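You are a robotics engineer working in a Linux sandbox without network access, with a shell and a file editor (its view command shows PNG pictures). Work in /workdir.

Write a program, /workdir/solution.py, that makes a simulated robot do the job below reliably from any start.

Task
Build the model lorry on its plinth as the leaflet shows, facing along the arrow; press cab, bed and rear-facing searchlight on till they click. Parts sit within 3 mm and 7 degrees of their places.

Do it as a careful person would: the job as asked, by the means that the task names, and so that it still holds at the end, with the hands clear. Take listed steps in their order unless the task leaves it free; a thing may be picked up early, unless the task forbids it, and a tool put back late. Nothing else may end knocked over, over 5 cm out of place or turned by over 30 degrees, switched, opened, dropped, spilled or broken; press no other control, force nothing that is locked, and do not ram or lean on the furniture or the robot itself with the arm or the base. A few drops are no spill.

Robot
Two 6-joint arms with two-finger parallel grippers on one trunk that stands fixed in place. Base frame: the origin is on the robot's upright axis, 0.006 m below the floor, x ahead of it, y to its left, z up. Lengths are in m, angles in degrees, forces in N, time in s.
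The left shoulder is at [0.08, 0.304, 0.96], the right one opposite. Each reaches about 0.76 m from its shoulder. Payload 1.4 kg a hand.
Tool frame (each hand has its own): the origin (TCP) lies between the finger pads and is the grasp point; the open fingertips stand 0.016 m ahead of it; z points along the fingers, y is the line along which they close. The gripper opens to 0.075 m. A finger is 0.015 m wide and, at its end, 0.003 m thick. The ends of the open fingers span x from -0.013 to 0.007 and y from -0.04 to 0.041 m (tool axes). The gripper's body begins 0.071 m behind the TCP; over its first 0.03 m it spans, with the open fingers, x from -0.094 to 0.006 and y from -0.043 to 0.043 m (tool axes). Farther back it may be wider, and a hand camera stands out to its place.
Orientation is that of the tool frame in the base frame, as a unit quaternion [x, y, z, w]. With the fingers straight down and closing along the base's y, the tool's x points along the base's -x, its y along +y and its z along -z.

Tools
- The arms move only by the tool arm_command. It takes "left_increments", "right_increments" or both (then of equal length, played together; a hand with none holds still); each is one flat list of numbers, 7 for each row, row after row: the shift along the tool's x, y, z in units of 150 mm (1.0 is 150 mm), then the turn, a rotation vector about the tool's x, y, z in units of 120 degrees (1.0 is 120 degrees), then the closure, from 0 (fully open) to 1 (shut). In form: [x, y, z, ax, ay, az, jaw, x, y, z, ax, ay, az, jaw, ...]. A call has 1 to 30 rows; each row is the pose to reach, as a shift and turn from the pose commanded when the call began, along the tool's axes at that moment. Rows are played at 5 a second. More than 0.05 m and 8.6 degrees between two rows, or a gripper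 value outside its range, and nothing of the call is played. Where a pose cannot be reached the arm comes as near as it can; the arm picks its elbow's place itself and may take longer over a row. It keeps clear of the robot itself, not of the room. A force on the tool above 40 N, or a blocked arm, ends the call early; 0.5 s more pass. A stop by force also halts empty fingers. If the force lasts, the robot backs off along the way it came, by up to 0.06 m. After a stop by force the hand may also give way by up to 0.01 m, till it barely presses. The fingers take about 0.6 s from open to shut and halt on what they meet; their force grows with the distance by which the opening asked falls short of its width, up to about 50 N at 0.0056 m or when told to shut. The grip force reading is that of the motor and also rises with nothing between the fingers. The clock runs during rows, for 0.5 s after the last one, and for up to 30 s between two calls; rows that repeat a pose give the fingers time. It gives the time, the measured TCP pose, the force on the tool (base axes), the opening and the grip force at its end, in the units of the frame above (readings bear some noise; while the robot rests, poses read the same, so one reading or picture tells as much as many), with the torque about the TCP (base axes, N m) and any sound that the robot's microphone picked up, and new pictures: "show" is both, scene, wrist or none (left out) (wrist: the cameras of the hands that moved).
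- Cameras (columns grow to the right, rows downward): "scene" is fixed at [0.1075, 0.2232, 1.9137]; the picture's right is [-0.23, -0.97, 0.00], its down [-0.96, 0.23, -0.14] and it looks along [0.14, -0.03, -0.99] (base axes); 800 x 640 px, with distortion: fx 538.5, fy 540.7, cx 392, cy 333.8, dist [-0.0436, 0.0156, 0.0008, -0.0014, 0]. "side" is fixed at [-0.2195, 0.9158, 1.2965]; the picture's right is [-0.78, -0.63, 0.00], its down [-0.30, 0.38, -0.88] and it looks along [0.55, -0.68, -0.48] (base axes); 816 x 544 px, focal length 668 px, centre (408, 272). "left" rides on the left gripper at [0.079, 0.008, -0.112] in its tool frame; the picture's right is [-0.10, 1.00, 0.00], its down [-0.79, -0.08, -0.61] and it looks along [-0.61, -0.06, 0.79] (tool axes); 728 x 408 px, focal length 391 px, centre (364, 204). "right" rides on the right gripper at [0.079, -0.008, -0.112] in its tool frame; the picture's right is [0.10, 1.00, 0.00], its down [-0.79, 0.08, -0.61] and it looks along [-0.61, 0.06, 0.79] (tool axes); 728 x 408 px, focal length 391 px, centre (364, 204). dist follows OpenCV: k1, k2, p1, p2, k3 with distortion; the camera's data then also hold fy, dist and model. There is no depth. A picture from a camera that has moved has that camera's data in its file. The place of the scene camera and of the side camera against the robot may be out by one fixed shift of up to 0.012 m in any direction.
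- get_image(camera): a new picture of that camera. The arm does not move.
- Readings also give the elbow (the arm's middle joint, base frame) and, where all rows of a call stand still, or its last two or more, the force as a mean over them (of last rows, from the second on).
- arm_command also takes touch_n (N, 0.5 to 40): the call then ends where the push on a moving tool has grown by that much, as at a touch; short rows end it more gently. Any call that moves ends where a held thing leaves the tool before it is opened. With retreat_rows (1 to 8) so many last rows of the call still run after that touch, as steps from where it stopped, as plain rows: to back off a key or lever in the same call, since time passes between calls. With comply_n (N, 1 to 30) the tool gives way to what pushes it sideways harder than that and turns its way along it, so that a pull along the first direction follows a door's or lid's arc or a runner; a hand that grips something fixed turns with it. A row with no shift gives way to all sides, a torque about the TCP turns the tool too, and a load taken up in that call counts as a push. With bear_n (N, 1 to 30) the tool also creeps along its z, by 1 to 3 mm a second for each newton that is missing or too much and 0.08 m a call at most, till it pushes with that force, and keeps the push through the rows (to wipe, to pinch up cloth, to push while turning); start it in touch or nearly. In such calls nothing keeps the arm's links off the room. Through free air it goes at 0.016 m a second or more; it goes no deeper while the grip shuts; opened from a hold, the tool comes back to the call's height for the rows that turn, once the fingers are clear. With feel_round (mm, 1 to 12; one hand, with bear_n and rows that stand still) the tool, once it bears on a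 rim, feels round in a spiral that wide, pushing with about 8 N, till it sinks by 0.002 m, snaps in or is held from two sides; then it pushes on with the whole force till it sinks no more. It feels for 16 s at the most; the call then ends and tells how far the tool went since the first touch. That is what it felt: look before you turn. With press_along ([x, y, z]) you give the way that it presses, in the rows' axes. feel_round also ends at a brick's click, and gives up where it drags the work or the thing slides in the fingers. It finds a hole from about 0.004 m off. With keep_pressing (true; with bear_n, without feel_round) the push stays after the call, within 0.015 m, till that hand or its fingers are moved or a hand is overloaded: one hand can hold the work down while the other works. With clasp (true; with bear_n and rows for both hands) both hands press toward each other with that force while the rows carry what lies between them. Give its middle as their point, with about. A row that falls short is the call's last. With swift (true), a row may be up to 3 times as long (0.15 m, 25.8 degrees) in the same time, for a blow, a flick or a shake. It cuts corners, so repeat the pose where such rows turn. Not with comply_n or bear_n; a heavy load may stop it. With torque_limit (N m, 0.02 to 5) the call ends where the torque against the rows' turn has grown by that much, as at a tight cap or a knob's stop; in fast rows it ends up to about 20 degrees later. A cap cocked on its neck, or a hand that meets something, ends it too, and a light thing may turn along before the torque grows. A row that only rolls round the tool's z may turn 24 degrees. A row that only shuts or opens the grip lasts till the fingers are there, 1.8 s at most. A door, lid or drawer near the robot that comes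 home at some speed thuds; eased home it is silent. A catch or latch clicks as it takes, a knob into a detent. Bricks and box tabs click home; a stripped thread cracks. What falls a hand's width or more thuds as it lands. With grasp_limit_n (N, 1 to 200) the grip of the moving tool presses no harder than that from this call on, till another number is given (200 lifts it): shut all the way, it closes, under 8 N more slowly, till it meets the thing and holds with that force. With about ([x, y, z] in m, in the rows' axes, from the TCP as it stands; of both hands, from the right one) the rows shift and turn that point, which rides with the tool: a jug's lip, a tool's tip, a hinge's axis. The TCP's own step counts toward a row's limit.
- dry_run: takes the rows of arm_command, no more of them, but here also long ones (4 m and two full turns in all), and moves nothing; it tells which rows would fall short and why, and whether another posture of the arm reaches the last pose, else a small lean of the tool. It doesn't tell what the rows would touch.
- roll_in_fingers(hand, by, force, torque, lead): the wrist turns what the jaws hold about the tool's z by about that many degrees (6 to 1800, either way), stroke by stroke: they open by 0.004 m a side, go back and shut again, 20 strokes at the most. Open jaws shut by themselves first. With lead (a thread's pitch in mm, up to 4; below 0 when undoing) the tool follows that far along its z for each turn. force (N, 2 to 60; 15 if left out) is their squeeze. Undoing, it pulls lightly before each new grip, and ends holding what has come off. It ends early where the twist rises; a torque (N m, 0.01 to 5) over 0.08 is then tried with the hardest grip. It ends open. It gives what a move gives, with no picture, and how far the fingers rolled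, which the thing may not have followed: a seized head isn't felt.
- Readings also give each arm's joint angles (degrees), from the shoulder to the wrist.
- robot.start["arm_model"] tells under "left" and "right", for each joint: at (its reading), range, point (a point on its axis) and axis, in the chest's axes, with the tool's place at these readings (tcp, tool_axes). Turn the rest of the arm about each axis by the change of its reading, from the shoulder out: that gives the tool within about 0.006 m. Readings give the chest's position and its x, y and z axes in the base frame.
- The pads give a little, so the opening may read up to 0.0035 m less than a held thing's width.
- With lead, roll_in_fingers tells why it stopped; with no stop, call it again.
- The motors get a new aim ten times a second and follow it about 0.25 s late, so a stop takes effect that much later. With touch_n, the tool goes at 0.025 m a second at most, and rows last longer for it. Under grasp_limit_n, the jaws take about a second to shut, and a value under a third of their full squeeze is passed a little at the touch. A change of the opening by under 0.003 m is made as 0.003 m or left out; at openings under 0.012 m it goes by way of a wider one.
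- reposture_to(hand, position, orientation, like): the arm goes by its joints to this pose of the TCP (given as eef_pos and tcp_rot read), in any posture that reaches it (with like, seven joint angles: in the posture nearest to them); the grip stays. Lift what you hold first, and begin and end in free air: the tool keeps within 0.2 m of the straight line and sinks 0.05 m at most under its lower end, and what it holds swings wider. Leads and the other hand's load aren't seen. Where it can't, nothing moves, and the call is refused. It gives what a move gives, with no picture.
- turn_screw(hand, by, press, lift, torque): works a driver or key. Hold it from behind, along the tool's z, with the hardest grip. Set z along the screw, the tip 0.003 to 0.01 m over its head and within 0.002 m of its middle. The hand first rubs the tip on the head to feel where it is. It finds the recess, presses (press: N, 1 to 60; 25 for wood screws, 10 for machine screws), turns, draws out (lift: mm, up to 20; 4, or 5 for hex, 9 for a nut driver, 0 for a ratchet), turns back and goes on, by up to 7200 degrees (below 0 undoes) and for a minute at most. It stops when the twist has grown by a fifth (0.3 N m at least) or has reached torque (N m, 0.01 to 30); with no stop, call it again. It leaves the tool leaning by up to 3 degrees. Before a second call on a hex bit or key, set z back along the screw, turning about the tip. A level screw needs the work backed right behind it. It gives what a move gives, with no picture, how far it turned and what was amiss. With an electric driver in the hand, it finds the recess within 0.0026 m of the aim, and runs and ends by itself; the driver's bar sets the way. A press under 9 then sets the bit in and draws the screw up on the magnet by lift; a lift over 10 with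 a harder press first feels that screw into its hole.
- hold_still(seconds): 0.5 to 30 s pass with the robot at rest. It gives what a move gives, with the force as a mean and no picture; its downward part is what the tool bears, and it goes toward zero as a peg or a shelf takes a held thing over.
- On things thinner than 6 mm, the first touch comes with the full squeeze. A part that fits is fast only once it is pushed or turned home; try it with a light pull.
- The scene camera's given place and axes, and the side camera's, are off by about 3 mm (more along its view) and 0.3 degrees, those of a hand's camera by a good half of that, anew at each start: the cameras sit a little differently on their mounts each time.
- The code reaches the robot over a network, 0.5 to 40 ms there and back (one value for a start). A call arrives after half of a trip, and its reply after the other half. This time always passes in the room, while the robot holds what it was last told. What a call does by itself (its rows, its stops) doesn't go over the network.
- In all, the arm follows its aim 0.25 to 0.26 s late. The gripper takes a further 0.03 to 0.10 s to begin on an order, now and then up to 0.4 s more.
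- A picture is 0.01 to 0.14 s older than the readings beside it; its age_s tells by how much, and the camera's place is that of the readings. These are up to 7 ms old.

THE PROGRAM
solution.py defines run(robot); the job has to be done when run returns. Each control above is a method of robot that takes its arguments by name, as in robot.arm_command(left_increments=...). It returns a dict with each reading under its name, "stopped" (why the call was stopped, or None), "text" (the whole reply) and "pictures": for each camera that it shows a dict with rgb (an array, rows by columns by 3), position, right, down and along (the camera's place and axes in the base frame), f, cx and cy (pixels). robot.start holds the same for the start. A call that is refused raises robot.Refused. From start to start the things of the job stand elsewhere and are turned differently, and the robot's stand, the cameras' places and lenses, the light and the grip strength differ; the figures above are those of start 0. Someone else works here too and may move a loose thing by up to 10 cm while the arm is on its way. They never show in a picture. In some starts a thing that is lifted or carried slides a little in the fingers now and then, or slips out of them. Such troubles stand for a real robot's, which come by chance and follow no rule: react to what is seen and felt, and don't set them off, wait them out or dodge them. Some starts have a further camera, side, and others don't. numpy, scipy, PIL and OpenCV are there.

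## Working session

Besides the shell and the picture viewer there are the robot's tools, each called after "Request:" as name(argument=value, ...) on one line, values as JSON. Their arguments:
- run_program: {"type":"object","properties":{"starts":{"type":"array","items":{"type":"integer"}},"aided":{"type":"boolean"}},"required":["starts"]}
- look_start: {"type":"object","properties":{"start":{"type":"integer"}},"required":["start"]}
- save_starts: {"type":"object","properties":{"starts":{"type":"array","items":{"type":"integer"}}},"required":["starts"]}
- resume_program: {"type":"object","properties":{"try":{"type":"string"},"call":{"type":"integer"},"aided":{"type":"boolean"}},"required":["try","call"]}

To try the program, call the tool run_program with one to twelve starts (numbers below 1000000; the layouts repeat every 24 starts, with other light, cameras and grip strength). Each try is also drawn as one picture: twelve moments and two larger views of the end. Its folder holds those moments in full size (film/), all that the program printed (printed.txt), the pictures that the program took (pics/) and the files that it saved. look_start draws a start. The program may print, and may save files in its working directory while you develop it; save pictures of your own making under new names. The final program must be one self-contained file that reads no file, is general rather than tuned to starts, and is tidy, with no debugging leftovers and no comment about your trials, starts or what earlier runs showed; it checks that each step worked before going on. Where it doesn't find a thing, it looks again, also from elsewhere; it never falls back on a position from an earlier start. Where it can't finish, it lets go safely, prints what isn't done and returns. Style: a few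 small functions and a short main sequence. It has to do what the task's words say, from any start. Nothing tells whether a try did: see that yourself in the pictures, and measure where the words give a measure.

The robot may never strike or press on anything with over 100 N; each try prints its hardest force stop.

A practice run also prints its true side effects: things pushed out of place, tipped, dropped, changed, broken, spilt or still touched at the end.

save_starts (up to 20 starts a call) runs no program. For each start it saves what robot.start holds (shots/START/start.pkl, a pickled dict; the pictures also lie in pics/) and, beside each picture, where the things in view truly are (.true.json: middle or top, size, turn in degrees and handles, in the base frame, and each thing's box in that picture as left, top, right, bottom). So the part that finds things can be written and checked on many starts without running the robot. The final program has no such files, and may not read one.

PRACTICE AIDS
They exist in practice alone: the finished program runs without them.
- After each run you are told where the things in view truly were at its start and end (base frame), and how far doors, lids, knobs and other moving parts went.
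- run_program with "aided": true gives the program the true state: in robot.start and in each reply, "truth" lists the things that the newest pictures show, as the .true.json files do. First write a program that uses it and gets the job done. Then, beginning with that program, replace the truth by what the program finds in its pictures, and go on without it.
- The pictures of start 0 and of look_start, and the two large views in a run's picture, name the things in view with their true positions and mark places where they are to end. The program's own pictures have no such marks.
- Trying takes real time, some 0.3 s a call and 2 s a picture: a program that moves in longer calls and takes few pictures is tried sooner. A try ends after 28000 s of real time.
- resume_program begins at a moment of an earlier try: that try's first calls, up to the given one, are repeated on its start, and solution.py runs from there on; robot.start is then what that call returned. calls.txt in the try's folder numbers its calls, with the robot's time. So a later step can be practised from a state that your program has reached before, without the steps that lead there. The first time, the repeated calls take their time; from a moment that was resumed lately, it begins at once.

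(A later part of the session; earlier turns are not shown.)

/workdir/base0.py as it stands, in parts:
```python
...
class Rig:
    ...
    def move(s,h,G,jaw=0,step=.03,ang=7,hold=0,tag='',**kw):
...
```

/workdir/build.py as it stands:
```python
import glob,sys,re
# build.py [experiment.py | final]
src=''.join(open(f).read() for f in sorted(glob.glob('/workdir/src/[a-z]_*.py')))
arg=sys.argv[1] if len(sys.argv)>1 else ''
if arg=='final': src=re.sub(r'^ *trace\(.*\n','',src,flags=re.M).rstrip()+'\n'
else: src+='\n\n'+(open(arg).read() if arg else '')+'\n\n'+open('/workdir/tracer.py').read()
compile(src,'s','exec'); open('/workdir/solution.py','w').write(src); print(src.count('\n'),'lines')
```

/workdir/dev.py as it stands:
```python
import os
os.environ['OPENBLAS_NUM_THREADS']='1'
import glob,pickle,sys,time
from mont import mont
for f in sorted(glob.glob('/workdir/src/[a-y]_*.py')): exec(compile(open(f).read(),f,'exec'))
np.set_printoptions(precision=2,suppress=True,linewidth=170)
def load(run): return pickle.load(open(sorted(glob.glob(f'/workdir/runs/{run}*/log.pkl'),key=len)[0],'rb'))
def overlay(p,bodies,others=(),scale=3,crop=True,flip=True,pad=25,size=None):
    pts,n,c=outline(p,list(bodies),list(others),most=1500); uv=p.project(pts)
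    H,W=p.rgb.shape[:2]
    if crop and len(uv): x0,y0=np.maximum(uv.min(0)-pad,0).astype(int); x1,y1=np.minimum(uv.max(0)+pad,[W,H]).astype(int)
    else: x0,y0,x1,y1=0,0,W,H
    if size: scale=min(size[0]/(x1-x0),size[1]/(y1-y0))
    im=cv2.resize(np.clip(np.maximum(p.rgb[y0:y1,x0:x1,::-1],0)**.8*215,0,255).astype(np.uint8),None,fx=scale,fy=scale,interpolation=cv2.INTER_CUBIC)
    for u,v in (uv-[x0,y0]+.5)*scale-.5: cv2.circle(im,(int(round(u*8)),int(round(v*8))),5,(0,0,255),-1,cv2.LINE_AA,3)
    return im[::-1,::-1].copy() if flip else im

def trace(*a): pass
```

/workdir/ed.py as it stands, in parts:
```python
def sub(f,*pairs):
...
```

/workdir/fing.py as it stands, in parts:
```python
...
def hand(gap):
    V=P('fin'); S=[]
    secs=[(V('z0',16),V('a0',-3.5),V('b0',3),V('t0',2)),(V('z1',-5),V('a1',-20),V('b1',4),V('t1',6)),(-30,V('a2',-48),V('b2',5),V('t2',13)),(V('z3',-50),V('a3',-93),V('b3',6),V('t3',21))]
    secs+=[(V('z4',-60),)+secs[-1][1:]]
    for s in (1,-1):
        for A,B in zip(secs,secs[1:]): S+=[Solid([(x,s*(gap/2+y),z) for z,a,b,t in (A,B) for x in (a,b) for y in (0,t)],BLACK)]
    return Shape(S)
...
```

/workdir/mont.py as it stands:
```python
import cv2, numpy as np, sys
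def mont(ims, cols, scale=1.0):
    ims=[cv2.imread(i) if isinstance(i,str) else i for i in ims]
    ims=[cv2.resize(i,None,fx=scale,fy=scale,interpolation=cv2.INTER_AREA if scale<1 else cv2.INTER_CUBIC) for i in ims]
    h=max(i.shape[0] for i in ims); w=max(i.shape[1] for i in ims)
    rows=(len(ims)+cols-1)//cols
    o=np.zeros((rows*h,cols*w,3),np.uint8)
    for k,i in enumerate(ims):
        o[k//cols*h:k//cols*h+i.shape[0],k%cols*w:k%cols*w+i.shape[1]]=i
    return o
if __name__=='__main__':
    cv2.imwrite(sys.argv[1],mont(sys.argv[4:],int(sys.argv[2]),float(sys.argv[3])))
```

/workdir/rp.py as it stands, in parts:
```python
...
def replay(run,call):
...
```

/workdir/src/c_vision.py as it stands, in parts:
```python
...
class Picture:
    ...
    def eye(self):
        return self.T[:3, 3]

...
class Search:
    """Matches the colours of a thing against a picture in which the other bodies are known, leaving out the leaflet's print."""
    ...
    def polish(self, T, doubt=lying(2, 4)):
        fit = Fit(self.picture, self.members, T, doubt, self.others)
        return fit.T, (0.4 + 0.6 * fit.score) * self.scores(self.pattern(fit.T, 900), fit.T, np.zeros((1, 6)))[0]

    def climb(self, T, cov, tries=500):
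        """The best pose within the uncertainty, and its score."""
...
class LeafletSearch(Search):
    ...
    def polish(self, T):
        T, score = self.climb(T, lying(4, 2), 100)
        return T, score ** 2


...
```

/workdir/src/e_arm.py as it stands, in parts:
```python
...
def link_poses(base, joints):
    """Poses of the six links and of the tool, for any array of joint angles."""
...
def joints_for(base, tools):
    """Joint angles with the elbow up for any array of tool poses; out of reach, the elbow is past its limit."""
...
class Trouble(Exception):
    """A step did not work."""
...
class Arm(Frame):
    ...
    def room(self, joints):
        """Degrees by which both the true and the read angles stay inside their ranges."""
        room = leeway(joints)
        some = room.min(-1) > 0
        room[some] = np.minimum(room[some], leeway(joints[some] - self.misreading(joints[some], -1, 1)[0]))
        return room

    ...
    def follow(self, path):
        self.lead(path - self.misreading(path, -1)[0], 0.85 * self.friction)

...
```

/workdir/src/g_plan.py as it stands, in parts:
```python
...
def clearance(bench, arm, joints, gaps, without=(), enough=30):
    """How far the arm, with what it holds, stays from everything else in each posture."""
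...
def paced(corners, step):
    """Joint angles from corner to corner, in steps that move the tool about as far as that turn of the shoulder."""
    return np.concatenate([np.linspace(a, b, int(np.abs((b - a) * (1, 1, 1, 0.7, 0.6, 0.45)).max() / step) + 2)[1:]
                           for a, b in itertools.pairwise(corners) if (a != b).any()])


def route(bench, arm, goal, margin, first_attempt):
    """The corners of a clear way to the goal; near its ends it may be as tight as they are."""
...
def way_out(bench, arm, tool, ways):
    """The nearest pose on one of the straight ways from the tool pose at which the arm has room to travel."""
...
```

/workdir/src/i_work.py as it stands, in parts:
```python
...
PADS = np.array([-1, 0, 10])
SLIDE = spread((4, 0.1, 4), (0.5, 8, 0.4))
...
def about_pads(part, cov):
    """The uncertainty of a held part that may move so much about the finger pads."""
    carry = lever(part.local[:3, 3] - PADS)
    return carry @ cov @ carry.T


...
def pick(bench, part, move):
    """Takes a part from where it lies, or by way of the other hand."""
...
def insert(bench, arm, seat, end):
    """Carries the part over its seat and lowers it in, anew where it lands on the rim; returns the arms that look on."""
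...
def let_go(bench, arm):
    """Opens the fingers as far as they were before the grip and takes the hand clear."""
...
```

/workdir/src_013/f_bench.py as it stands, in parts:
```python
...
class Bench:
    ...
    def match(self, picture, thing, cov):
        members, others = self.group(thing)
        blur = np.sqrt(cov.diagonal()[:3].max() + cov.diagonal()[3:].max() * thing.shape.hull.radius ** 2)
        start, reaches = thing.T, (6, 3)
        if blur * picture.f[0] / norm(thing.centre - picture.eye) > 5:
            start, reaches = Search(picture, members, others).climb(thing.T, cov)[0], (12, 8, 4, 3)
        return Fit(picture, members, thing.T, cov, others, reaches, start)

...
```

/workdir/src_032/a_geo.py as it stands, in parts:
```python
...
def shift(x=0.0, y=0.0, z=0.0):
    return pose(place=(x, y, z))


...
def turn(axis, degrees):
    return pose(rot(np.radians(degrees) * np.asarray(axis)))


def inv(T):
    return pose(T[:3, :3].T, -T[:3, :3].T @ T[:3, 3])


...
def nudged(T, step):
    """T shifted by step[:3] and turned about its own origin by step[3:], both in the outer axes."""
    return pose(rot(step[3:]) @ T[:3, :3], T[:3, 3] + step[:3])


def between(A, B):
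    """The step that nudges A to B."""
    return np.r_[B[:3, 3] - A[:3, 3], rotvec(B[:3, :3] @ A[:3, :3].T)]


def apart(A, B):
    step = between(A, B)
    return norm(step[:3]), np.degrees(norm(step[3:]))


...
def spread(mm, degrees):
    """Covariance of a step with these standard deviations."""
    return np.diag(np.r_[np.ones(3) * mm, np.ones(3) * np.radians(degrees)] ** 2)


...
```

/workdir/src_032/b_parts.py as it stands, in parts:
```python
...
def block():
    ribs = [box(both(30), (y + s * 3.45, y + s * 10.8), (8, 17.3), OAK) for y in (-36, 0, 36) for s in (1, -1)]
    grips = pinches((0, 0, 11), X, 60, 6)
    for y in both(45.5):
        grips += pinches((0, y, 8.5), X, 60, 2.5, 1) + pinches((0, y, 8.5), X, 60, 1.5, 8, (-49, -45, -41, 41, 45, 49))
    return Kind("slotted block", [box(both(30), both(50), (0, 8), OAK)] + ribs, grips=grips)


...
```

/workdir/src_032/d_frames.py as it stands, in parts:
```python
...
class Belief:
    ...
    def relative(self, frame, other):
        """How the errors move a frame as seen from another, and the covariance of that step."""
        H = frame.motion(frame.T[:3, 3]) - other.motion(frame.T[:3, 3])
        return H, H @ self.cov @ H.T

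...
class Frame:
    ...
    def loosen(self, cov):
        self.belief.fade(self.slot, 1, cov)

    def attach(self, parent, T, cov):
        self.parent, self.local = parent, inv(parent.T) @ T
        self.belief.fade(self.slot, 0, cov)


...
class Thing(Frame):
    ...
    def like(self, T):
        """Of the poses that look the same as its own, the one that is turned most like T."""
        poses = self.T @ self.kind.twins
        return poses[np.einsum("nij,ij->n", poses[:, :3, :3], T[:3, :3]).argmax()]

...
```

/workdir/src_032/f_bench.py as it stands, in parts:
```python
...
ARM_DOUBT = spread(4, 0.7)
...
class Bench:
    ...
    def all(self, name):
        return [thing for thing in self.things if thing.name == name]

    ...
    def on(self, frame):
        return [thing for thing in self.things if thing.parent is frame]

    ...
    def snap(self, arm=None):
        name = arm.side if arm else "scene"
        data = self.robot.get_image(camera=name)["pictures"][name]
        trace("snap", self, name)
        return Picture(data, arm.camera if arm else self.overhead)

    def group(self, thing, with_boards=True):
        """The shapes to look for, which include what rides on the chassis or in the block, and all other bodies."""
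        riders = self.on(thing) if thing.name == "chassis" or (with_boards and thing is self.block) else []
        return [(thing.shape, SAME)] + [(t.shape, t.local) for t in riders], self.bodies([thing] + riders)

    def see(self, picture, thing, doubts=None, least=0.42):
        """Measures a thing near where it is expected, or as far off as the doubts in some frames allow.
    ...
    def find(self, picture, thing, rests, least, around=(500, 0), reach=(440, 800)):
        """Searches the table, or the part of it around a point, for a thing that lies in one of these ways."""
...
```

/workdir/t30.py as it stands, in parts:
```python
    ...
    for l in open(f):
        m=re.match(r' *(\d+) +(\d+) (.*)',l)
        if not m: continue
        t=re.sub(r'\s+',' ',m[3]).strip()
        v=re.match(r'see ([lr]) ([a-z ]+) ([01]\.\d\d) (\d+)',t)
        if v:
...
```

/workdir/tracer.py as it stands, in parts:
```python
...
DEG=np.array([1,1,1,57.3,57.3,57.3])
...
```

```bash
cd /workdir && sed -n 240,353p src/g_plan.py; cat src/z_main.py; grep -h "SHIFT" runs/03[0789]_*/log.txt | awk '{print $6}' | tr '\n' ' '
```

```text
                and clearance(bench, taker, joints_for(taker.base, taken[None]), other_grip.opening, [thing])[0] > 2)


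def plan_shift(bench, thing, seats):
    """The move to bare table from where the thing, or what it carries, will best go to these seats."""
    holds, (first, starts), (places, stay) = holds_of(bench, thing), pick_costs(bench, thing), free_places(bench, thing)
    if not np.isfinite(first).any():
        raise dead_end(bench, f"no hand gets at the {thing.name}")
    guess = stay + (first + rough_costs(bench, thing, places)).min(1)
    for seat in seats:
        guess += seat.effort(rough_costs(bench, seat.part, places @ inv(thing.T) @ seat.part.T), seat.outlook(bench)[1])
    best = np.inf, None
    for rank, p in enumerate(np.argsort(guess)[:min(np.isfinite(guess).sum(), 150)]):
        if best[0] < guess[p] + rank / 5:
            break
        costs, ends = grip_costs(bench, thing, places[p] @ thing.kind.twins, holds)
        k = (first + costs).argmin()
        with supposing({thing: (bench.table, inv(bench.table.T) @ places[p])}):
            total = first[k] + costs[k] + stay[p] + sum(seat.effort(*seat.outlook(bench)) for seat in seats)
        if total < best[0]:
            best = total, Move(holds[k], starts[k], ends[k], False)
    trace("SHIFT", thing.name, best[0], rank if np.isfinite(guess).any() else None)
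    if not best[1]:
        raise dead_end(bench, f"no better place for the {thing.name}")
    return best[1]


def plan_press(bench, part):
    """The move that only grips a part where it is, such that the arm can press down hard on it."""
    holds = holds_of(bench, part)
    costs = grip_costs(bench, part, part.T[None], holds)[0] - [arm.strength(part.T @ grip.tool) for arm, grip in holds]
    if not np.isfinite(costs).any():
        raise dead_end(bench, f"no hand gets at the {part.name}")
    return Move(holds[costs.argmin()], part.T, part.T, True)


def cheapest_chain(first, costs, stay, last):
    """The cheapest way by one to three places, and the (place, hold) pairs at which it sets down and takes up."""
    best, holding, steps = (np.inf, []), first, []
    for _ in range(3):
        arriving = holding + costs
        leaving = (arriving.min(1) + stay)[:, None] + costs
        holding = leaving.min(0)
        steps.append((arriving.argmin(1), leaving.argmin(0)))
        hold, stops = (holding + last).argmin(), []
        for arrived_with, left_from in steps[::-1]:
            place = left_from[hold]
            stops = [(place, arrived_with[place]), (place, hold)] + stops
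            hold = arrived_with[place]
        best = min(best, ((holding + last).min(), stops))
    return best


def paced(corners, step):
    """Joint angles from corner to corner, in steps that move the tool about as far as that turn of the shoulder."""
    return np.concatenate([np.linspace(a, b, int(np.abs((b - a) * (1, 1, 1, 0.7, 0.6, 0.45)).max() / step) + 2)[1:]
                           for a, b in itertools.pairwise(corners) if (a != b).any()])


def route(bench, arm, goal, margin, first_attempt):
    """The corners of a clear way to the goal; near its ends it may be as tight as they are."""
    start = arm.joints
    tight = np.minimum(clearance(bench, arm, np.array([start, goal]), arm.gap), margin) - 1.5
    random, best = np.random.default_rng(first_attempt), (-np.inf, None)
    for attempt in range(first_attempt, 70):
        rise = min(attempt, 4) * 40 if attempt < 5 else random.uniform(20, 200)
        vias = []
        for end, other in ((start, goal), (goal, start)):
            aside = random.normal(size=3) * (attempt >= 5) * min(4 * attempt, 70)
            via = joints_for(arm.base, shift(*aside[:2], rise) @ link_poses(arm.base, end)[-1])
            via += (other - end) * random.uniform(0, 0.6, 6) * (random.random(6) < 0.3 * (attempt >= 12))
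            vias.append(np.clip(via, LIMITS[0] + (0.1, 0.1, 0.3, 0.1, 0.1, 0.1), LIMITS[1] - 0.07) if attempt else end)
        path = paced([start, *vias, goal], 0.04)
        places = link_poses(arm.base, np.r_[[start], path])[-1][:, :3, 3]
        wanted = np.min([t + 0.15 * norm(places[1:] - end, axis=1) for t, end in zip(tight, places[[0, -1]])], 0)
        slack = (clearance(bench, arm, path, arm.gap, enough=margin) - np.minimum(wanted, margin)).min()
        best = max(best, (slack, [start, *vias, goal]), key=lambda pair: pair[0])
        if best[0] >= -0.005 * margin * attempt:
            return best[1]
    raise Trouble(f"no clear way for the {arm.side} arm")


def way_out(bench, arm, tool, ways):
    """The nearest pose on one of the straight ways from the tool pose at which the arm has room to travel."""
    best, lengths = (-np.inf, tool), np.arange(0, 80, 5)
    for rank, way in enumerate(ways):
        tools = np.array([shift(*way * length) @ tool for length in lengths])
        joints = joints_for(arm.base, tools)
        room = clearance(bench, arm, joints, arm.gap, enough=14)
        in_reach = (arm.room(joints) > (0, 0, 8, 0, 0, 0)).all(1)
        fine = np.cumprod((in_reach & (room > min(room[0], 3) - 1)) | ((lengths <= 15) & (rank == 0)))
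        worth = np.where(fine, room - 0.02 * np.abs(lengths - 25) - rank, -np.inf)
        best = max(best, (worth.max(), tools[worth.argmax()]), key=lambda pair: pair[0])
    return best[1]


def viewpoints(bench, arm, points, distance, prefer, margin=20, without=(), unlike=()):
    """Postures, best first, from which the hand's camera sees the points; `prefer` gives a cost for each direction of view."""
    target, mount = points.mean(0), arm.camera.local
    tools = np.concatenate([shift(*target) @ GAZES @ shift(0, 0, -distance * k) @ turn(Y, 25) @ shift(*-mount[:3, 3]) for k in (1, 1.25, 1.5, 1.75)])
    cost = np.concatenate([prefer(GAZES[:, :3, 2]) + k for k in (0, 1.5, 3, 4.5)]) + strain(arm, tools)
    joints, order = joints_for(arm.base, tools), np.zeros(0, int)
    cost += 0.4 * np.abs(joints - arm.joints).max(1) + tools[:, 2, 2] + sum(12 * np.exp(-norm(joints - other, axis=1)) for other in unlike)
    for some in np.array_split(np.argsort(cost)[:np.isfinite(cost).sum()], 10):
        if len(order) < 40 and len(some):
            order = np.r_[order, some[clearance(bench, arm, joints[some], arm.gap, enough=margin) >= margin]][:40]
    others = bench.bodies([arm, *without])
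    for k in order:
        eye = (tools[k] @ mount)[:3, 3]
        reach = norm(points - eye, axis=1)
        cost[k] += 6 * np.mean(cast(others, eye, (points - eye) / reach[:, None])[0] < reach - 3)
    return joints[order[np.argsort(cost[order])]]


def run(robot):
    bench = Bench(robot)
    if persist(bench, get_ready, tries=3):
        seats = leaflet_steps(bench)
        clear_plinth(bench, seats)
        build(bench, seats)
        undone = [seat.name for seat in seats if not seat.done]
    else:
        undone = ["the whole lorry"]
    clear_hands(bench)
    print("Not done: " + ", ".join(undone) if undone else "The lorry is built.")
74.43 inf inf inf 76.27 54.37 59.55 66.58 43.76 66.18 41.69 63.9 62.05 75.05 68.72 20.52 42.35 72.86 66.55 44.95 inf inf 57.25 61.14 73.64 65.52 63.25 
```

```bash
cd /workdir && cat rp.py tracer.py ed.py | head -150
```

```text
from dev import *
import dev,json
class R: pass
def rdir(run): r,s=run.split('_'); return f'/workdir/runs/{int(r):03d}_start{s}'
def snaps(run): return [int(f[-8:-4]) for f in sorted(glob.glob(rdir(run)+'/ov/*.pkl'))]
def replay(run,call):
    d=rdir(run); S=snaps(run); call=max(c for c in S if c<=call); name,st=pickle.load(open(f'{d}/ov/{call:04d}.pkl','rb'))
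    r=R(); r.start=pickle.load(open('/workdir/shots/0/start.pkl','rb')); b=Bench(r); F=b.belief.frames
    for f,(p,l) in zip(F,st['frames']): f.parent=None if p is None else F[p]; f.local=l
    b.belief.cov=st['cov']; b.ground=st['ground']
    for a,x in zip(b.arms,st['arms']): a.__dict__.update(x)
    P=sorted([f for f in glob.glob(d+'/pics/*.png') if int(f.split('/')[-1].split('_')[0])>0],key=lambda f:int(f.split('/')[-1].split('_')[0]))
    f=P[S.index(call)]; assert name in f,(name,f); data=json.load(open(f[:-3]+'json')); data['rgb']=cv2.imread(f)[...,::-1]
    arm={'left':b.arms[0],'right':b.arms[1]}.get(name)
    return b,Picture(data,arm.camera if arm else b.overhead),arm
import pickle,os,time,traceback
np.set_printoptions(precision=1,suppress=True,linewidth=200)
class _D: log=None; n=0; b=None; t0=time.time(); calls=0; sim=0; moves=[]
DEG=np.array([1,1,1,57.3,57.3,57.3])
def _w(*a): print('%4d %4d'%(_D.calls,time.time()-_D.t0),*a,file=_D.log,flush=True)
def _ov(p,bodies,others,label):
    pts,n,c=outline(p,list(bodies),list(others),most=400); uv=p.project(pts); H,W=p.rgb.shape[:2]
    if not len(uv): return
    x0,y0=np.maximum(uv.min(0)-25,0).astype(int); x1,y1=np.minimum(uv.max(0)+25,[W,H]).astype(int); s=min(400/(x1-x0),300/(y1-y0))
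    im=cv2.resize(np.clip(np.maximum(p.rgb[y0:y1,x0:x1,::-1],0)**.8*215,0,255).astype(np.uint8),None,fx=s,fy=s,interpolation=cv2.INTER_CUBIC)
    for u,v in (uv-[x0,y0]+.5)*s-.5: cv2.circle(im,(int(round(u*8)),int(round(v*8))),3,(0,0,255),-1,cv2.LINE_AA,3)
    im=im[::-1,::-1].copy(); cv2.putText(im,label,(2,14),0,.5,(255,0,0),2); _D.n+=1; cv2.imwrite('ov/%04d_%03d.jpg'%(_D.calls,_D.n),im)
def state(b):
    F=b.belief.frames
    return dict(cov=b.belief.cov,frames=[(F.index(f.parent) if f.parent else None,f.local) for f in F],ground=b.ground,
      arms=[{k:v for k,v in a.__dict__.items() if isinstance(v,(np.ndarray,float,int,list))} for a in b.arms])
def trace(k,*a):
    if k=='see':
        p,t,f,o=a; _w('  see',getattr(p.frame.parent,'side','scene')[0],t.name,'%.2f'%f.score,int(f.count),between(t.T,f.T)*DEG); _ov(p,[(s,f.T@L) for s,L in o[0]],o[1],'%d %s %.2f'%(_D.calls,t.name,f.score))
    elif k=='find':
        p,t,T,s,g=a; _w('  find',getattr(p.frame.parent,'side','scene')[0],t.name,' '.join('%.2f'%x for x in sorted([x[1] for x in g])[::-1][:3]),T[:3,3],T[2,:3]); _ov(p,[(t.shape,T)],[],'%d F %s %.2f'%(_D.calls,t.name,s))
    elif k=='snap': _D.b=a[0]; pickle.dump((a[1],state(a[0])),open('ov/%04d.pkl'%_D.calls,'wb'))
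    elif k=='plan': _w('PLAN',a[0].name,'%.1f'%a[1],[(h[0].side[0],h[1].width,round(np.degrees(np.arccos(np.clip(-(T@h[1].tool)[2,2],-1,1))))) for h,T in a[2]])
    elif k=='note': r=a[0]; _D.moves.append((_D.calls,r.side,r.read,r.aim,np.r_[a[1][r.side+'_wrist_force'],a[1][r.side+'_torque']],r.bias,r.friction,r.gap))
    elif k=='TROUBLE' and not isinstance(a[0],Trouble): _w('TROUBLE EXC',traceback.format_exc())
    elif k=='settle': _w('    settle',a[0])
    elif k=='data': _D.moves.append(a)
    else: _w(k,*[round(float(x),2) if isinstance(x,(float,np.floating)) else x for x in a])
class _R:
    def __init__(s,r): s.r=r; s.start=r.start; s.Refused=r.Refused
    def __getattr__(s,n):
        def f(**k):
            if n=='dry_run':
                r=s.r.dry_run(**k)
                if 'every row' not in r['text']: _w('  !! dry',r['text'][:200])
                return r
            if _D.calls>=2200: raise RuntimeError('call cap')
            _D.calls+=1; r=getattr(s.r,n)(**k); _D.last=r
            if n!='get_image':
                x=[l for l in r['text'].split('\n') if not l.startswith(('time','left_','right_','chest')) and 'joints allow' not in l and 'stops so far' not in l]
                if x: _w('  !!',' / '.join(x)[:300])
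            return r
        return f
_run=run
def run(robot):
    os.makedirs('ov',exist_ok=True); _D.log=open('log.txt','w')
    try: _run(_R(robot))
    except Exception: _w(traceback.format_exc()); print(traceback.format_exc().split('\n')[-2])
    _w('END cpu',round(time.process_time())); pickle.dump(_D.moves,open('data.pkl','wb'))
def sub(f,*pairs):
    f='/workdir/src/'+f if not f.startswith('/') else f
    import glob; f=glob.glob(f+'*')[0]; s=open(f).read()
    for a,b in zip(pairs[::2],pairs[1::2]):
        if isinstance(a,tuple):
            i=s.index(a[0]); j=s.index(a[1],i+1) if a[1] else len(s); s=s[:i]+b+s[j:]
        else:
            assert a in s,a; s=s.replace(a,b)
    open(f,'w').write(s)
```

```bash
cd /workdir && cp -r src src_039 && cat > /tmp/x.py <<'E'
from ed import sub
sub('i_',('def see_held','def pick'),'''def find_held(bench, picture, part):
    """Searches for a part that does not show where it was in the fingers; one that has moved far needs a new grip."""
    arm, before, search = part.parent, part.T, Search(picture, *bench.group(part))
    pads, axes = arm.T @ shift(*PADS), np.kron(np.eye(2), arm.T[:3, :3])
    doubt = axes @ SLIDE @ axes.T + bench.belief.relative(part, picture.frame)[1]
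    guesses = [search.climb(pads @ turn(Y, swing) @ inv(pads) @ before, 3 * doubt, 200)[0] for swing in range(-75, 76, 15)]
    T, score = max((search.polish(guess, doubt / 2) for guess in guesses), key=lambda guess: guess[1])
    trace("HELD", part.name, score, search.polish(before, doubt / 20)[1], between(inv(arm.T) @ before, inv(arm.T) @ T) * DEG)
    if score > max(search.polish(before, doubt / 20)[1] + 0.12, 0.25):
        part.attach(arm, T, SLIDE / 4)
        bench.see(picture, part)
        if max(apart(before, part.like(before))) > 12:
            raise Trouble(f"the {part.name} has slid in the fingers")


def see_held(bench, picture, part):
    """Measures how a part sits in the fingers, with the camera of either hand."""
    arm, slide = part.parent, about_pads(part, SLIDE)
    if arm.gap < 1:
        raise Trouble(f"the {part.name} slipped out")
    own = picture.frame is arm.camera
    part.loosen(own * about_pads(part, spread((0.15, 0.02, 0.15), (0.05, 0.4, 0.05))))
    if bench.see(picture, part, {part: slide} if own else {part: slide / 2, arm: ARM_DOUBT}) is False:
        find_held(bench, picture, part)


''',
'    see_held(bench, arm, part, bench.snap(arm))\n','    see_held(bench, bench.snap(arm), part)\n',
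'            see_held(bench, arm, part, picture)\n','            see_held(bench, picture, part)\n',
'            bench.see(picture, part, {part: about_pads(part, SLIDE) / 2, holder: ARM_DOUBT})\n','            see_held(bench, picture, part)\n')
E
python3 - < /tmp/x.py && python3 build.py && cat dev.py | head -30; cat > t31.py <<'E'
from rp import *
import re,solution
from multiprocessing import Pool
J=[]
for f in sorted(glob.glob('runs/03[0789]_start*/log.txt')):
    held=None; last=None; n=0
    for l in open(f):
        m=re.match(r' *(\d+) +(\d+) (.*)',l)
        if not m: continue
        t=re.sub(r'\s+',' ',m[3]).strip()
        v=re.match(r'see ([lr]) ([a-z ]+) ([01]\.\d\d) (\d+)',t)
        if v:
            if held and v[2]==held and float(v[3])<.42 and int(v[4])>=60 and n<2: n+=1; J.append((f'{int(f[5:8])}_{f[14:-8]}',int(m[1]),held,v[1]==side,v[3]))
            if not held: last=v
        if t.startswith('gripped') and not held: held,side=last[2],last[1]; n=0
        if t.startswith(('PLACED','PLAN','SHIFT','find')): held=None
def job(j):
    try: b,p,arm=replay(j[0],j[1])
    except Exception as e: return f'{j} {e!r}'[:90]
    part=[t for t in b.all(j[2]) if t.parent in b.arms]
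    if not part: return None
    out=[]
    find_held.__globals__['trace']=lambda k,*a: out.append(' '.join(('%.2f'%x if isinstance(x,float) else str(x)) for x in a[1:])) if k=='HELD' else None
    t=time.time()
    try: find_held(b,p,part[0])
    except Trouble as e: out.append('TROUBLE')
    return ' '.join(map(str,[*j,*out,round(time.time()-t)]))
with Pool(6) as P:
    for r in P.imap(job,J):
        if r: print(re.sub(r'\s+',' ',r))
E
nproc; timeout 560 python3 t31.py
```

```text
2265 lines
import os
os.environ['OPENBLAS_NUM_THREADS']='1'
import glob,pickle,sys,time
from mont import mont
for f in sorted(glob.glob('/workdir/src/[a-y]_*.py')): exec(compile(open(f).read(),f,'exec'))
np.set_printoptions(precision=2,suppress=True,linewidth=170)
def load(run): return pickle.load(open(sorted(glob.glob(f'/workdir/runs/{run}*/log.pkl'),key=len)[0],'rb'))
def overlay(p,bodies,others=(),scale=3,crop=True,flip=True,pad=25,size=None):
    pts,n,c=outline(p,list(bodies),list(others),most=1500); uv=p.project(pts)
    H,W=p.rgb.shape[:2]
    if crop and len(uv): x0,y0=np.maximum(uv.min(0)-pad,0).astype(int); x1,y1=np.minimum(uv.max(0)+pad,[W,H]).astype(int)
    else: x0,y0,x1,y1=0,0,W,H
    if size: scale=min(size[0]/(x1-x0),size[1]/(y1-y0))
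    im=cv2.resize(np.clip(np.maximum(p.rgb[y0:y1,x0:x1,::-1],0)**.8*215,0,255).astype(np.uint8),None,fx=scale,fy=scale,interpolation=cv2.INTER_CUBIC)
    for u,v in (uv-[x0,y0]+.5)*scale-.5: cv2.circle(im,(int(round(u*8)),int(round(v*8))),5,(0,0,255),-1,cv2.LINE_AA,3)
    return im[::-1,::-1].copy() if flip else im

def trace(*a): pass
2multiprocessing.pool.RemoteTraceback: 
"""
Traceback (most recent call last):
  File "/workdir/t31.py", line 25, in job
    try: find_held(b,p,part[0])
         ~~~~~~~~~^^^^^^^^^^^^^
  File "/workdir/src/i_work.py", line 101, in find_held
    trace("HELD", part.name, score, search.polish(before, doubt / 20)[1], between(inv(arm.T) @ before, inv(arm.T) @ T) * DEG)
                                                                                                                         ^^^
NameError: name 'DEG' is not defined
"""

The above exception was the direct cause of the following exception:

Traceback (most recent call last):
  File "/workdir/t31.py", line 29, in <module>
    for r in P.imap(job,J):
             ~~~~~~^^^^^^^
NameError: name 'DEG' is not defined
```

```bash
cd /workdir && echo "DEG=np.array([1,1,1,57.3,57.3,57.3])" >> dev.py && sed -i 's/Pool(6)/Pool(2)/; s/import re,solution/import re; np.set_printoptions(precision=0)/' t31.py && timeout 560 python3 t31.py
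```

```text
30_1010 425 radiator False 0.41 0.11 0.10 [ 1. -0. -0. -1. 2. -0.] 1
30_1010 747 slotted block True 0.39 0.21 0.19 [-5. -0. -0. -0. -6. 0.] 1
30_1010 751 slotted block True 0.39 0.21 0.20 [-3. 0. -1. -0. -5. -0.] 1
30_1010 1044 searchlight True 0.35 0.11 0.09 [-30. -0. 33. -1. -13. -1.] 1
30_1018 474 radiator False 0.34 0.16 0.16 [ 0. 0. -1. -1. 2. -0.] 0
30_1018 853 slotted block True 0.38 0.27 0.25 [-8. 1. 5. 0. -6. 0.] 1
30_1018 1243 searchlight True 0.37 0.11 0.12 [ 0. -0. -1. -0. 4. -0.] 1
30_1018 1247 searchlight True 0.40 0.10 0.09 [-21. 0. -14. -0. 53. -0.] 1
30_1018 1302 slotted block True 0.37 0.53 0.29 [ 5. 1. 8. -0. 10. -0.] 1
30_1046 508 cab False 0.38 0.12 0.12 [ 2. -0. 1. -0. 5. -0.] 1
30_1046 511 cab False 0.38 0.13 0.13 [ 2. 1. -0. -1. 3. -0.] 1
30_1046 656 slotted block True 0.37 0.23 0.23 [-0. -0. 1. -0. 1. -0.] 1
30_1046 659 slotted block True 0.39 0.21 0.21 [-1. -0. 2. 1. 0. 0.] 1
30_1046 960 slotted block True 0.41 0.42 0.32 [12. -0. 10. -0. 19. 0.] 1
30_133 313 bonnet False 0.33 0.16 0.16 [-1. 0. 0. -0. -3. -1.] 1
30_133 594 cab True 0.39 0.17 0.16 [-16. -0. 7. 0. -26. -0.] 1
30_133 777 slotted block True 0.40 0.23 0.21 [ 8. -1. 2. -0. 9. -0.] 1
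30_133 780 slotted block True 0.39 0.24 0.22 [ 2. 0. 1. -1. 2. 0.] 1
30_27 715 spare wheel True 0.31 0.28 0.26 [-5. 1. 5. 1. -5. -0.] 1
30_27 720 spare wheel True 0.22 0.11 0.09 [-0. 0. -1. 1. 13. -0.] 1
30_27 772 slotted block True 0.34 0.25 0.24 [ 2. 0. -1. 0. 2. 0.] 1
30_27 775 slotted block True 0.38 0.24 0.23 [ 4. -0. -3. -1. 2. -1.] 1
30_27 885 side board True 0.40 0.35 0.16 [ 20. -0. 11. -2. -101. 2.] TROUBLE 0
30_50 401 radiator False 0.08 0.14 0.11 [ 3. 0. -1. -0. 7. 0.] 1
30_50 844 searchlight False 0.39 0.32 0.28 [-6. -2. -3. -0. 3. -1.] 1
30_51 883 searchlight True 0.38 0.34 0.33 [13. -0. -8. 0. 51. -0.] 1
30_52 419 radiator True 0.38 0.06 0.03 [-19. -0. -30. -2. 98. -1.] 1
30_52 706 side board False 0.37 0.05 0.04 [ 0. -0. -1. 1. -0. 0.] 1
30_7 810 slotted block True 0.39 0.26 0.26 [ 4. 0. -1. 1. 4. 0.] 1
37_278 829 searchlight True 0.36 0.43 0.42 [ 1. 1. -1. 0. -1. -1.] 1
37_278 832 searchlight True 0.37 0.41 0.41 [ 0. -0. 1. -1. 0. -1.] 1
37_301 768 searchlight False 0.40 0.35 0.37 [ 3. 0. -2. -0. -0. 0.] 1
37_301 771 searchlight False 0.38 0.32 0.32 [ 1. -0. -0. 1. -2. -1.] 1
37_523 315 bonnet False 0.39 0.16 0.16 [-0. -0. -1. -1. -1. -0.] 1
37_523 796 searchlight False 0.33 0.29 0.28 [ 2. -0. -1. 0. -0. -0.] 1
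37_634 581 slotted block True 0.31 0.19 0.18 [-2. 1. 3. -0. -0. -0.] 1
37_634 584 slotted block True 0.33 0.23 0.22 [ 0. 1. 0. -1. 1. -1.] 1
37_634 799 searchlight True 0.41 0.09 0.05 [-10. -0. -44. -0. 71. 0.] 1
37_634 808 searchlight True 0.39 0.06 0.04 [-30. -0. -29. 1. 75. -0.] 1
37_634 870 slotted block True 0.39 0.30 0.28 [ 7. 1. 6. -0. 10. -0.] 1
37_634 872 slotted block True 0.31 0.30 0.28 [-5. 1. 0. -0. -5. -0.] 1
37_82 1054 searchlight True 0.32 0.05 0.02 [-13. -0. -40. 1. 81. 0.] 1
37_856 585 slotted block True 0.38 0.21 0.17 [-4. -0. -2. 1. -6. 0.] 1
37_967 285 bonnet False 0.34 0.15 0.15 [-0. 1. -1. -0. -0. -0.] 1
38_120021 776 searchlight False 0.41 0.35 0.35 [-0. -0. -2. 0. 1. 0.] 1
38_312002 615 spare wheel True 0.41 0.22 0.21 [-1. 0. 0. 0. 1. -0.] 1
38_312002 661 spare wheel True 0.38 0.11 0.06 [-5. -0. 2. -1. 20. -0.] 1
38_456003 883 searchlight False 0.40 0.29 0.26 [-0. 0. -1. 0. -1. 1.] 1
38_600006 622 slotted block True 0.40 0.22 0.21 [-4. 0. 1. 0. -4. 0.] 1
38_600006 884 searchlight True 0.41 0.42 0.42 [ 0. 0. -0. -0. -0. -1.] 1
38_672008 779 searchlight True 0.38 0.05 0.06 [-8. -0. 5. -0. 2. -0.] 0
38_960017 377 radiator False 0.41 0.13 0.11 [ 4. 1. 2. -1. -7. -1.] 0
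38_960017 436 cab True 0.35 0.15 0.13 [-13. 0. 9. -0. -25. 1.] 1
38_960017 787 searchlight False 0.41 0.33 0.34 [ 3. -1. -1. -0. 2. 0.] 1
39_1010 725 spare wheel True 0.41 0.26 0.24 [-9. -0. 11. 1. 18. 1.] 1
39_1010 728 spare wheel True 0.40 0.26 0.25 [-5. -1. 5. -0. 4. 0.] 1
39_1010 777 slotted block True 0.37 0.19 0.16 [ 2. -0. 1. 0. 3. 0.] 1
39_1010 782 slotted block True 0.38 0.20 0.18 [ 5. -0. 0. -1. 5. -0.] 1
39_1010 999 searchlight True 0.40 0.13 0.13 [-1. 0. 1. -0. 0. 0.] 1
39_1010 1007 searchlight True 0.34 0.10 0.10 [-21. -0. -26. 1. 65. -1.] 1
39_14 432 cab True 0.20 0.44 0.10 [-47. -0. 40. -1. -49. -1.] TROUBLE 1
39_14 433 cab False 0.05 0.04 0.01 [ -2. 3. -43. -0. 100. 2.] 1
39_14 785 cab False 0.27 0.07 0.07 [ 1. -0. 1. 1. 1. 0.] 1
39_14 788 cab False 0.28 0.09 0.09 [ 5. -0. -4. -2. 2. 0.] 1
39_27 753 slotted block True 0.39 0.28 0.29 [-0. 0. 2. 0. 2. -0.] 1
39_27 756 slotted block True 0.41 0.26 0.25 [ 0. 0. 2. -0. 2. 0.] 1
39_3 676 slotted block True 0.27 0.21 0.22 [ 3. -1. -3. -1. 2. -0.] 1
39_3 679 slotted block True 0.21 0.15 0.15 [-0. -1. 2. 1. 1. 0.] 1
39_3 1001 slotted block True 0.38 0.24 0.23 [ 6. 0. -3. 0. 5. -0.] 1
39_3 1003 slotted block True 0.31 0.26 0.23 [ 3. 0. -2. -0. 2. -1.] 1
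39_456003 897 searchlight False 0.38 0.27 0.25 [-0. 0. -1. -0. -2. 0.] 1
39_456003 906 searchlight False 0.34 0.25 0.22 [ 1. 1. -1. -0. -2. -0.] 1
39_82 733 spare wheel False 0.31 0.06 0.06 [-3. -1. -1. 0. -4. 0.] 1
39_82 1108 searchlight True 0.31 0.06 0.05 [-33. 0. -7. -0. 56. -1.] 1
39_82 1125 searchlight True 0.37 0.07 0.04 [-31. -0. -19. 1. 67. -1.] 1
```

```bash
cd /workdir && cat > /tmp/x.py <<'E'
from ed import sub
sub('i_','if score > max(search.polish(before, doubt / 20)[1] + 0.12, 0.25):','if score > max(search.polish(before, doubt / 20)[1] + 0.2, 0.25):',
'''    arm.mishaps += [] if seat.clicked else [arm.T]
    let_go(bench, arm)
''','''    if not seat.clicked and len(arm.mishaps) % 3 == 1:
        raise Trouble(f"the {seat.name} does not click and has to come off again")
    arm.mishaps += [] if seat.clicked else [arm.T]
    let_go(bench, arm)
''',
'''            return let_go(bench, arm)
    raise Trouble(f"no place''','''            part.astray = True
            return let_go(bench, arm)
    raise Trouble(f"no place''',
'''    pick(bench, thing, move)
    insert(bench, move.arm, table_seat''','''    pick(bench, thing, move)
    if bench.on(thing):
        carry_low(bench, move.arm, way_out(bench, move.arm, move.end @ inv(thing.local), [Z]))
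    insert(bench, move.arm, table_seat''')
sub('h_','def park(','''def carry_low(bench, arm, goal):
    """Keeps a load level and close to the table, by the least bent way that is clear, if there is one."""
    shares, way = np.linspace(0, 1, 40), between(arm.T, goal)
    line = np.array([nudged(arm.T, way * share) for share in shares])
    for bend in sorted(itertools.product(range(-300, 301, 30), repeat=2), key=norm):
        joints = joints_for(arm.base, np.array([shift(*np.multiply(bend, np.sin(np.pi * share))) for share in shares]) @ line)
        if (arm.room(joints).min() > 0 and np.abs(np.diff(joints, axis=0)).max() < 0.3
                and clearance(bench, arm, joints, arm.gap, enough=12)[3:-3].min() >= 12):
            trace("LOW", bend)
            return arm.follow(paced(joints, 0.025))


def park(''',
'''                bench.find(picture, thing, [thing.rest], 0.16 + max(score, 0))
''','''                thing.astray |= bench.find(picture, thing, [thing.rest], 0.16 + max(score, 0))
''')
E
python3 - < /tmp/x.py; grep -n "astray" src/*.py; grep -c "gone" runs/03[789]*/log.txt | tr '\n' ' '
```

```text
src/d_frames.py:81:        self.home, self.missed_at, self.astray, self.lost_at = None, [], False, np.array([450, 0])
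src/d_frames.py:84:        self.lost_at = self.lost_at if self.astray else self.centre[:2]
src/d_frames.py:85:        self.local, self.parent, self.astray = self.T, None, True
src/f_bench.py:95:        spots = np.r_[spots, self.tops(spots, thing)] if thing.astray else spots
src/f_bench.py:113:            leans = thing.astray and search.polish(T, FALL_DOUBT)[1] > 1.1 * score
src/h_look.py:39:            bench.find(picture, thing, thing.kind.rests if thing.astray else [thing.rest], 0.15)
src/h_look.py:45:                thing.astray |= bench.find(picture, thing, [thing.rest], 0.16 + max(score, 0))
src/h_look.py:75:    if not bench.on_table(thing) and not thing.astray:
src/h_look.py:79:    for rests, least, reach in searches[1:] if thing.astray else searches[:2]:
src/h_look.py:82:            if bench.see(picture, thing, {thing: FALL_DOUBT if thing.astray else PLACE_DOUBT}, 0.3 if unmoved else 0.42):
src/i_work.py:165:    part.astray = False
src/i_work.py:328:            part.astray = True
runs/037_start159/log.txt:0 runs/037_start167/log.txt:1 runs/037_start278/log.txt:0 runs/037_start301/log.txt:0 runs/037_start412/log.txt:0 runs/037_start523/log.txt:1 runs/037_start634/log.txt:0 runs/037_start745/log.txt:0 runs/037_start82/log.txt:0 runs/037_start856/log.txt:1 runs/037_start92/log.txt:1 runs/037_start967/log.txt:0 runs/038_start120021/log.txt:0 runs/038_start240000/log.txt:0 runs/038_start312002/log.txt:0 runs/038_start456003/log.txt:0 runs/038_start48018/log.txt:0 runs/038_start528005/log.txt:0 runs/038_start600006/log.txt:0 runs/038_start672008/log.txt:0 runs/038_start744009/log.txt:0 runs/038_start816011/log.txt:0 runs/038_start888012/log.txt:0 runs/038_start960017/log.txt:0 runs/039_start1010/log.txt:0 runs/039_start14/log.txt:1 runs/039_start27/log.txt:0 runs/039_start3/log.txt:0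 runs/039_start312002/log.txt:0 runs/039_start456003/log.txt:0 runs/039_start528005/log.txt:0 runs/039_start82/log.txt:0 
```

```bash
cd /workdir && cat > /tmp/x.py <<'E'
from ed import sub
sub('i_','''    if not seat.clicked and len(arm.mishaps) % 3 == 1:
''','''    if not seat.clicked:
''','''    arm.mishaps += [] if seat.clicked else [arm.T]
''','')
E
python3 - < /tmp/x.py; for s in 3 27 82 1010 312002 456003 528005; do grep -h "AGAIN\|pressed" runs/039_start$s/log.txt | awk '/AGAIN/{if(p)printf "%s; ",p; printf "S%s L%s ->",$5,$7} /pressed/{p=$4} END{print p}'; done
cat > t32.py <<'E'
from rp import *
import re
for f in sorted(glob.glob('runs/03[0789]_start*/log.txt')):
    L=open(f).read().split('\n'); run=f'{int(f[5:8])}_{f[14:-8]}'
    for i,l in enumerate(L):
        if 'SHIFT slotted block' in l and 'inf' not in l:
            rest=L[i+1:]; e=next((k for k,x in enumerate(rest) if 'LOWERED' in x or 'TROUBLE' in x),None)
            if e is None or 'TROUBLE' in rest[e]: continue
            g=next(k for k,x in enumerate(rest) if 'gripped' in x); c=int(next(x for x in rest[g:] if 'see' in x).split()[0])
            b2,_,_=replay(run,int(rest[e].split()[0])); b,p,arm=replay(run,c); out=[]
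            carry_low.__globals__['trace']=lambda k,*a: out.append(a)
            arm.follow=lambda path: out.append((len(path),))
            t=time.time(); goal=way_out(b,arm,b2.block.T@inv(b.block.local),[Z]); carry_low(b,arm,goal)
            r=route(b,arm,joints_for(arm.base,goal),18,0); P=link_poses(arm.base,paced(r,.04))[-1]@b.block.local
            print(run,b.block.T[:3,3].round(),b2.block.T[:3,3].round(),out,round(time.time()-t),'old: height',round(P[:,2,3].max()-b.table.T[2,3]),'tilt',round(np.degrees(np.arccos(P[:,2,2].min()))))
E
timeout 500 python3 t32.py
```

```text
S34 L1 ->16.86; S34 L8 ->12.57
S34 L39 ->12.57; S34 L31 ->21.14; S29 L53 ->18.43
S34 L9 ->16.86; S34 L31 ->21.14
S34 L44 ->16.86; S34 L30 ->16.86
S34 L45 ->12.57; S34 L31 ->12.57
S34 L31 ->12.57; S34 L30 ->12.57; S34 L46 ->20.99
S34 L8 ->8.29; S34 L15 ->8.29; S34 L7 ->21.14
30_1010 [ 610. -304.  783.] [ 517. -355.  749.] [((-30, 0),), (39,)] 0 old: height 34 tilt 1
30_1018 [ 708. -250.  760.] [ 428. -112.  748.] [] 4 old: height 145 tilt 6
30_1046 [ 580. -121.  767.] [357.  71. 749.] [((180, -240),), (86,)] 4 old: height 145 tilt 12
30_133 [ 553. -209.  769.] [401.  10. 747.] [((-30, -30),), (47,)] 0 old: height 145 tilt 6
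30_27 [ 719. -193.  755.] [ 511. -269.  746.] [] 4 old: height 64 tilt 3
30_51 [657. -51. 750.] [335.  25. 739.] [] 5 old: height 145 tilt 9
30_7 [ 558. -329.  768.] [ 558. -322.  749.] [((0, 0),), (52,)] 0 old: height 108 tilt 15
37_634 [ 590. -119.  759.] [315.  44. 741.] [((-60, -30),), (56,)] 0 old: height 144 tilt 6
37_82 [ 695. -151.  761.] [406. -25. 748.] [] 4 old: height 145 tilt 10
37_856 [ 615. -311.  766.] [ 503. -295.  747.] [((0, 0),), (39,)] 0 old: height 64 tilt 5
38_312002 [ 610. -302.  782.] [ 513. -343.  751.] [((0, -60),), (39,)] 0 old: height 71 tilt 4
38_456003 [ 721. -195.  757.] [ 450. -258.  746.] [] 4 old: height 65 tilt 6
38_600006 [ 642. -167.  750.] [ 448. -262.  734.] [((-30, 30),), (67,)] 0 old: height 144 tilt 17
39_1010 [ 618. -304.  787.] [ 525. -361.  749.] [((0, 0),), (39,)] 0 old: height 37 tilt 1
39_27 [ 721. -194.  758.] [ 451. -318.  746.] [((0, 0),), (67,)] 0 old: height 69 tilt 2
39_3 [654. -48. 748.] [304. 144. 738.] [] 5 old: height 184 tilt 5
39_312002 [ 613. -299.  770.] [ 507. -389.  754.] [((0, -30),), (39,)] 0 old: height 67 tilt 2
39_456003 [ 718. -196.  756.] [ 450. -296.  746.] [] 4 old: height 64 tilt 3
39_82 [ 696. -150.  755.] [407. -22. 750.] [] 4 old: height 145 tilt 10
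```

```bash
cd /workdir && cat > /tmp/x.py <<'E'
from ed import sub
sub('h_',('def carry_low','def park('),'''def carry_low(bench, arm, goal):
    """Keeps a load level and close to the table, by the least bent way that is clear, if there is one."""
    shares, way = np.linspace(0, 1, 40), between(arm.T, goal)
    line, arch = np.array([nudged(arm.T, way * share) for share in shares]), np.sin(np.pi * shares)
    for x, y in sorted(itertools.product(range(-300, 301, 30), repeat=2), key=norm):
        joints = joints_for(arm.base, np.array([shift(x * a, y * a, 20 * a) for a in arch]) @ line)
        if arm.room(joints)[3:-3].min() > 0 and np.abs(np.diff(joints, axis=0)).max() < 0.5:
            room = clearance(bench, arm, joints, arm.gap, enough=12)
            if (room >= np.minimum(room[[0, -1]].min() - 1.5 + 12 * arch, 12)).all():
                trace("LOW", x, y)
                return arm.follow(paced(joints, 0.025))


''')
E
python3 - < /tmp/x.py; timeout 500 python3 t32.py
```

```text
30_1010 [ 610. -304.  783.] [ 517. -355.  749.] [(0, 0), (39,)] 0 old: height 34 tilt 1
30_1018 [ 708. -250.  760.] [ 428. -112.  748.] [(0, 0), (48,)] 0 old: height 145 tilt 6
30_1046 [ 580. -121.  767.] [357.  71. 749.] [(-30, 0), (51,)] 0 old: height 145 tilt 12
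30_133 [ 553. -209.  769.] [401.  10. 747.] [(-30, 0), (45,)] 0 old: height 145 tilt 6
30_27 [ 719. -193.  755.] [ 511. -269.  746.] [(0, 0), (66,)] 0 old: height 64 tilt 3
30_51 [657. -51. 750.] [335.  25. 739.] [(0, -60), (50,)] 0 old: height 145 tilt 9
30_7 [ 558. -329.  768.] [ 558. -322.  749.] [(0, 0), (50,)] 0 old: height 108 tilt 15
37_634 [ 590. -119.  759.] [315.  44. 741.] [(0, -30), (39,)] 0 old: height 144 tilt 6
37_82 [ 695. -151.  761.] [406. -25. 748.] [(0, 0), (64,)] 0 old: height 145 tilt 10
37_856 [ 615. -311.  766.] [ 503. -295.  747.] [(0, 0), (39,)] 0 old: height 64 tilt 5
38_312002 [ 610. -302.  782.] [ 513. -343.  751.] [(0, -30), (39,)] 0 old: height 71 tilt 4
38_456003 [ 721. -195.  757.] [ 450. -258.  746.] [(0, 0), (56,)] 0 old: height 65 tilt 6
38_600006 [ 642. -167.  750.] [ 448. -262.  734.] [(-30, 30), (63,)] 0 old: height 144 tilt 17
39_1010 [ 618. -304.  787.] [ 525. -361.  749.] [(0, 0), (39,)] 0 old: height 37 tilt 1
39_27 [ 721. -194.  758.] [ 451. -318.  746.] [(0, 0), (67,)] 0 old: height 69 tilt 2
39_3 [654. -48. 748.] [304. 144. 738.] [(-60, -90), (78,)] 1 old: height 184 tilt 5
39_312002 [ 613. -299.  770.] [ 507. -389.  754.] [(0, 0), (39,)] 0 old: height 67 tilt 2
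39_456003 [ 718. -196.  756.] [ 450. -296.  746.] [(0, 0), (64,)] 0 old: height 64 tilt 3
39_82 [ 696. -150.  755.] [407. -22. 750.] [(0, 0), (60,)] 0 old: height 145 tilt 10
```

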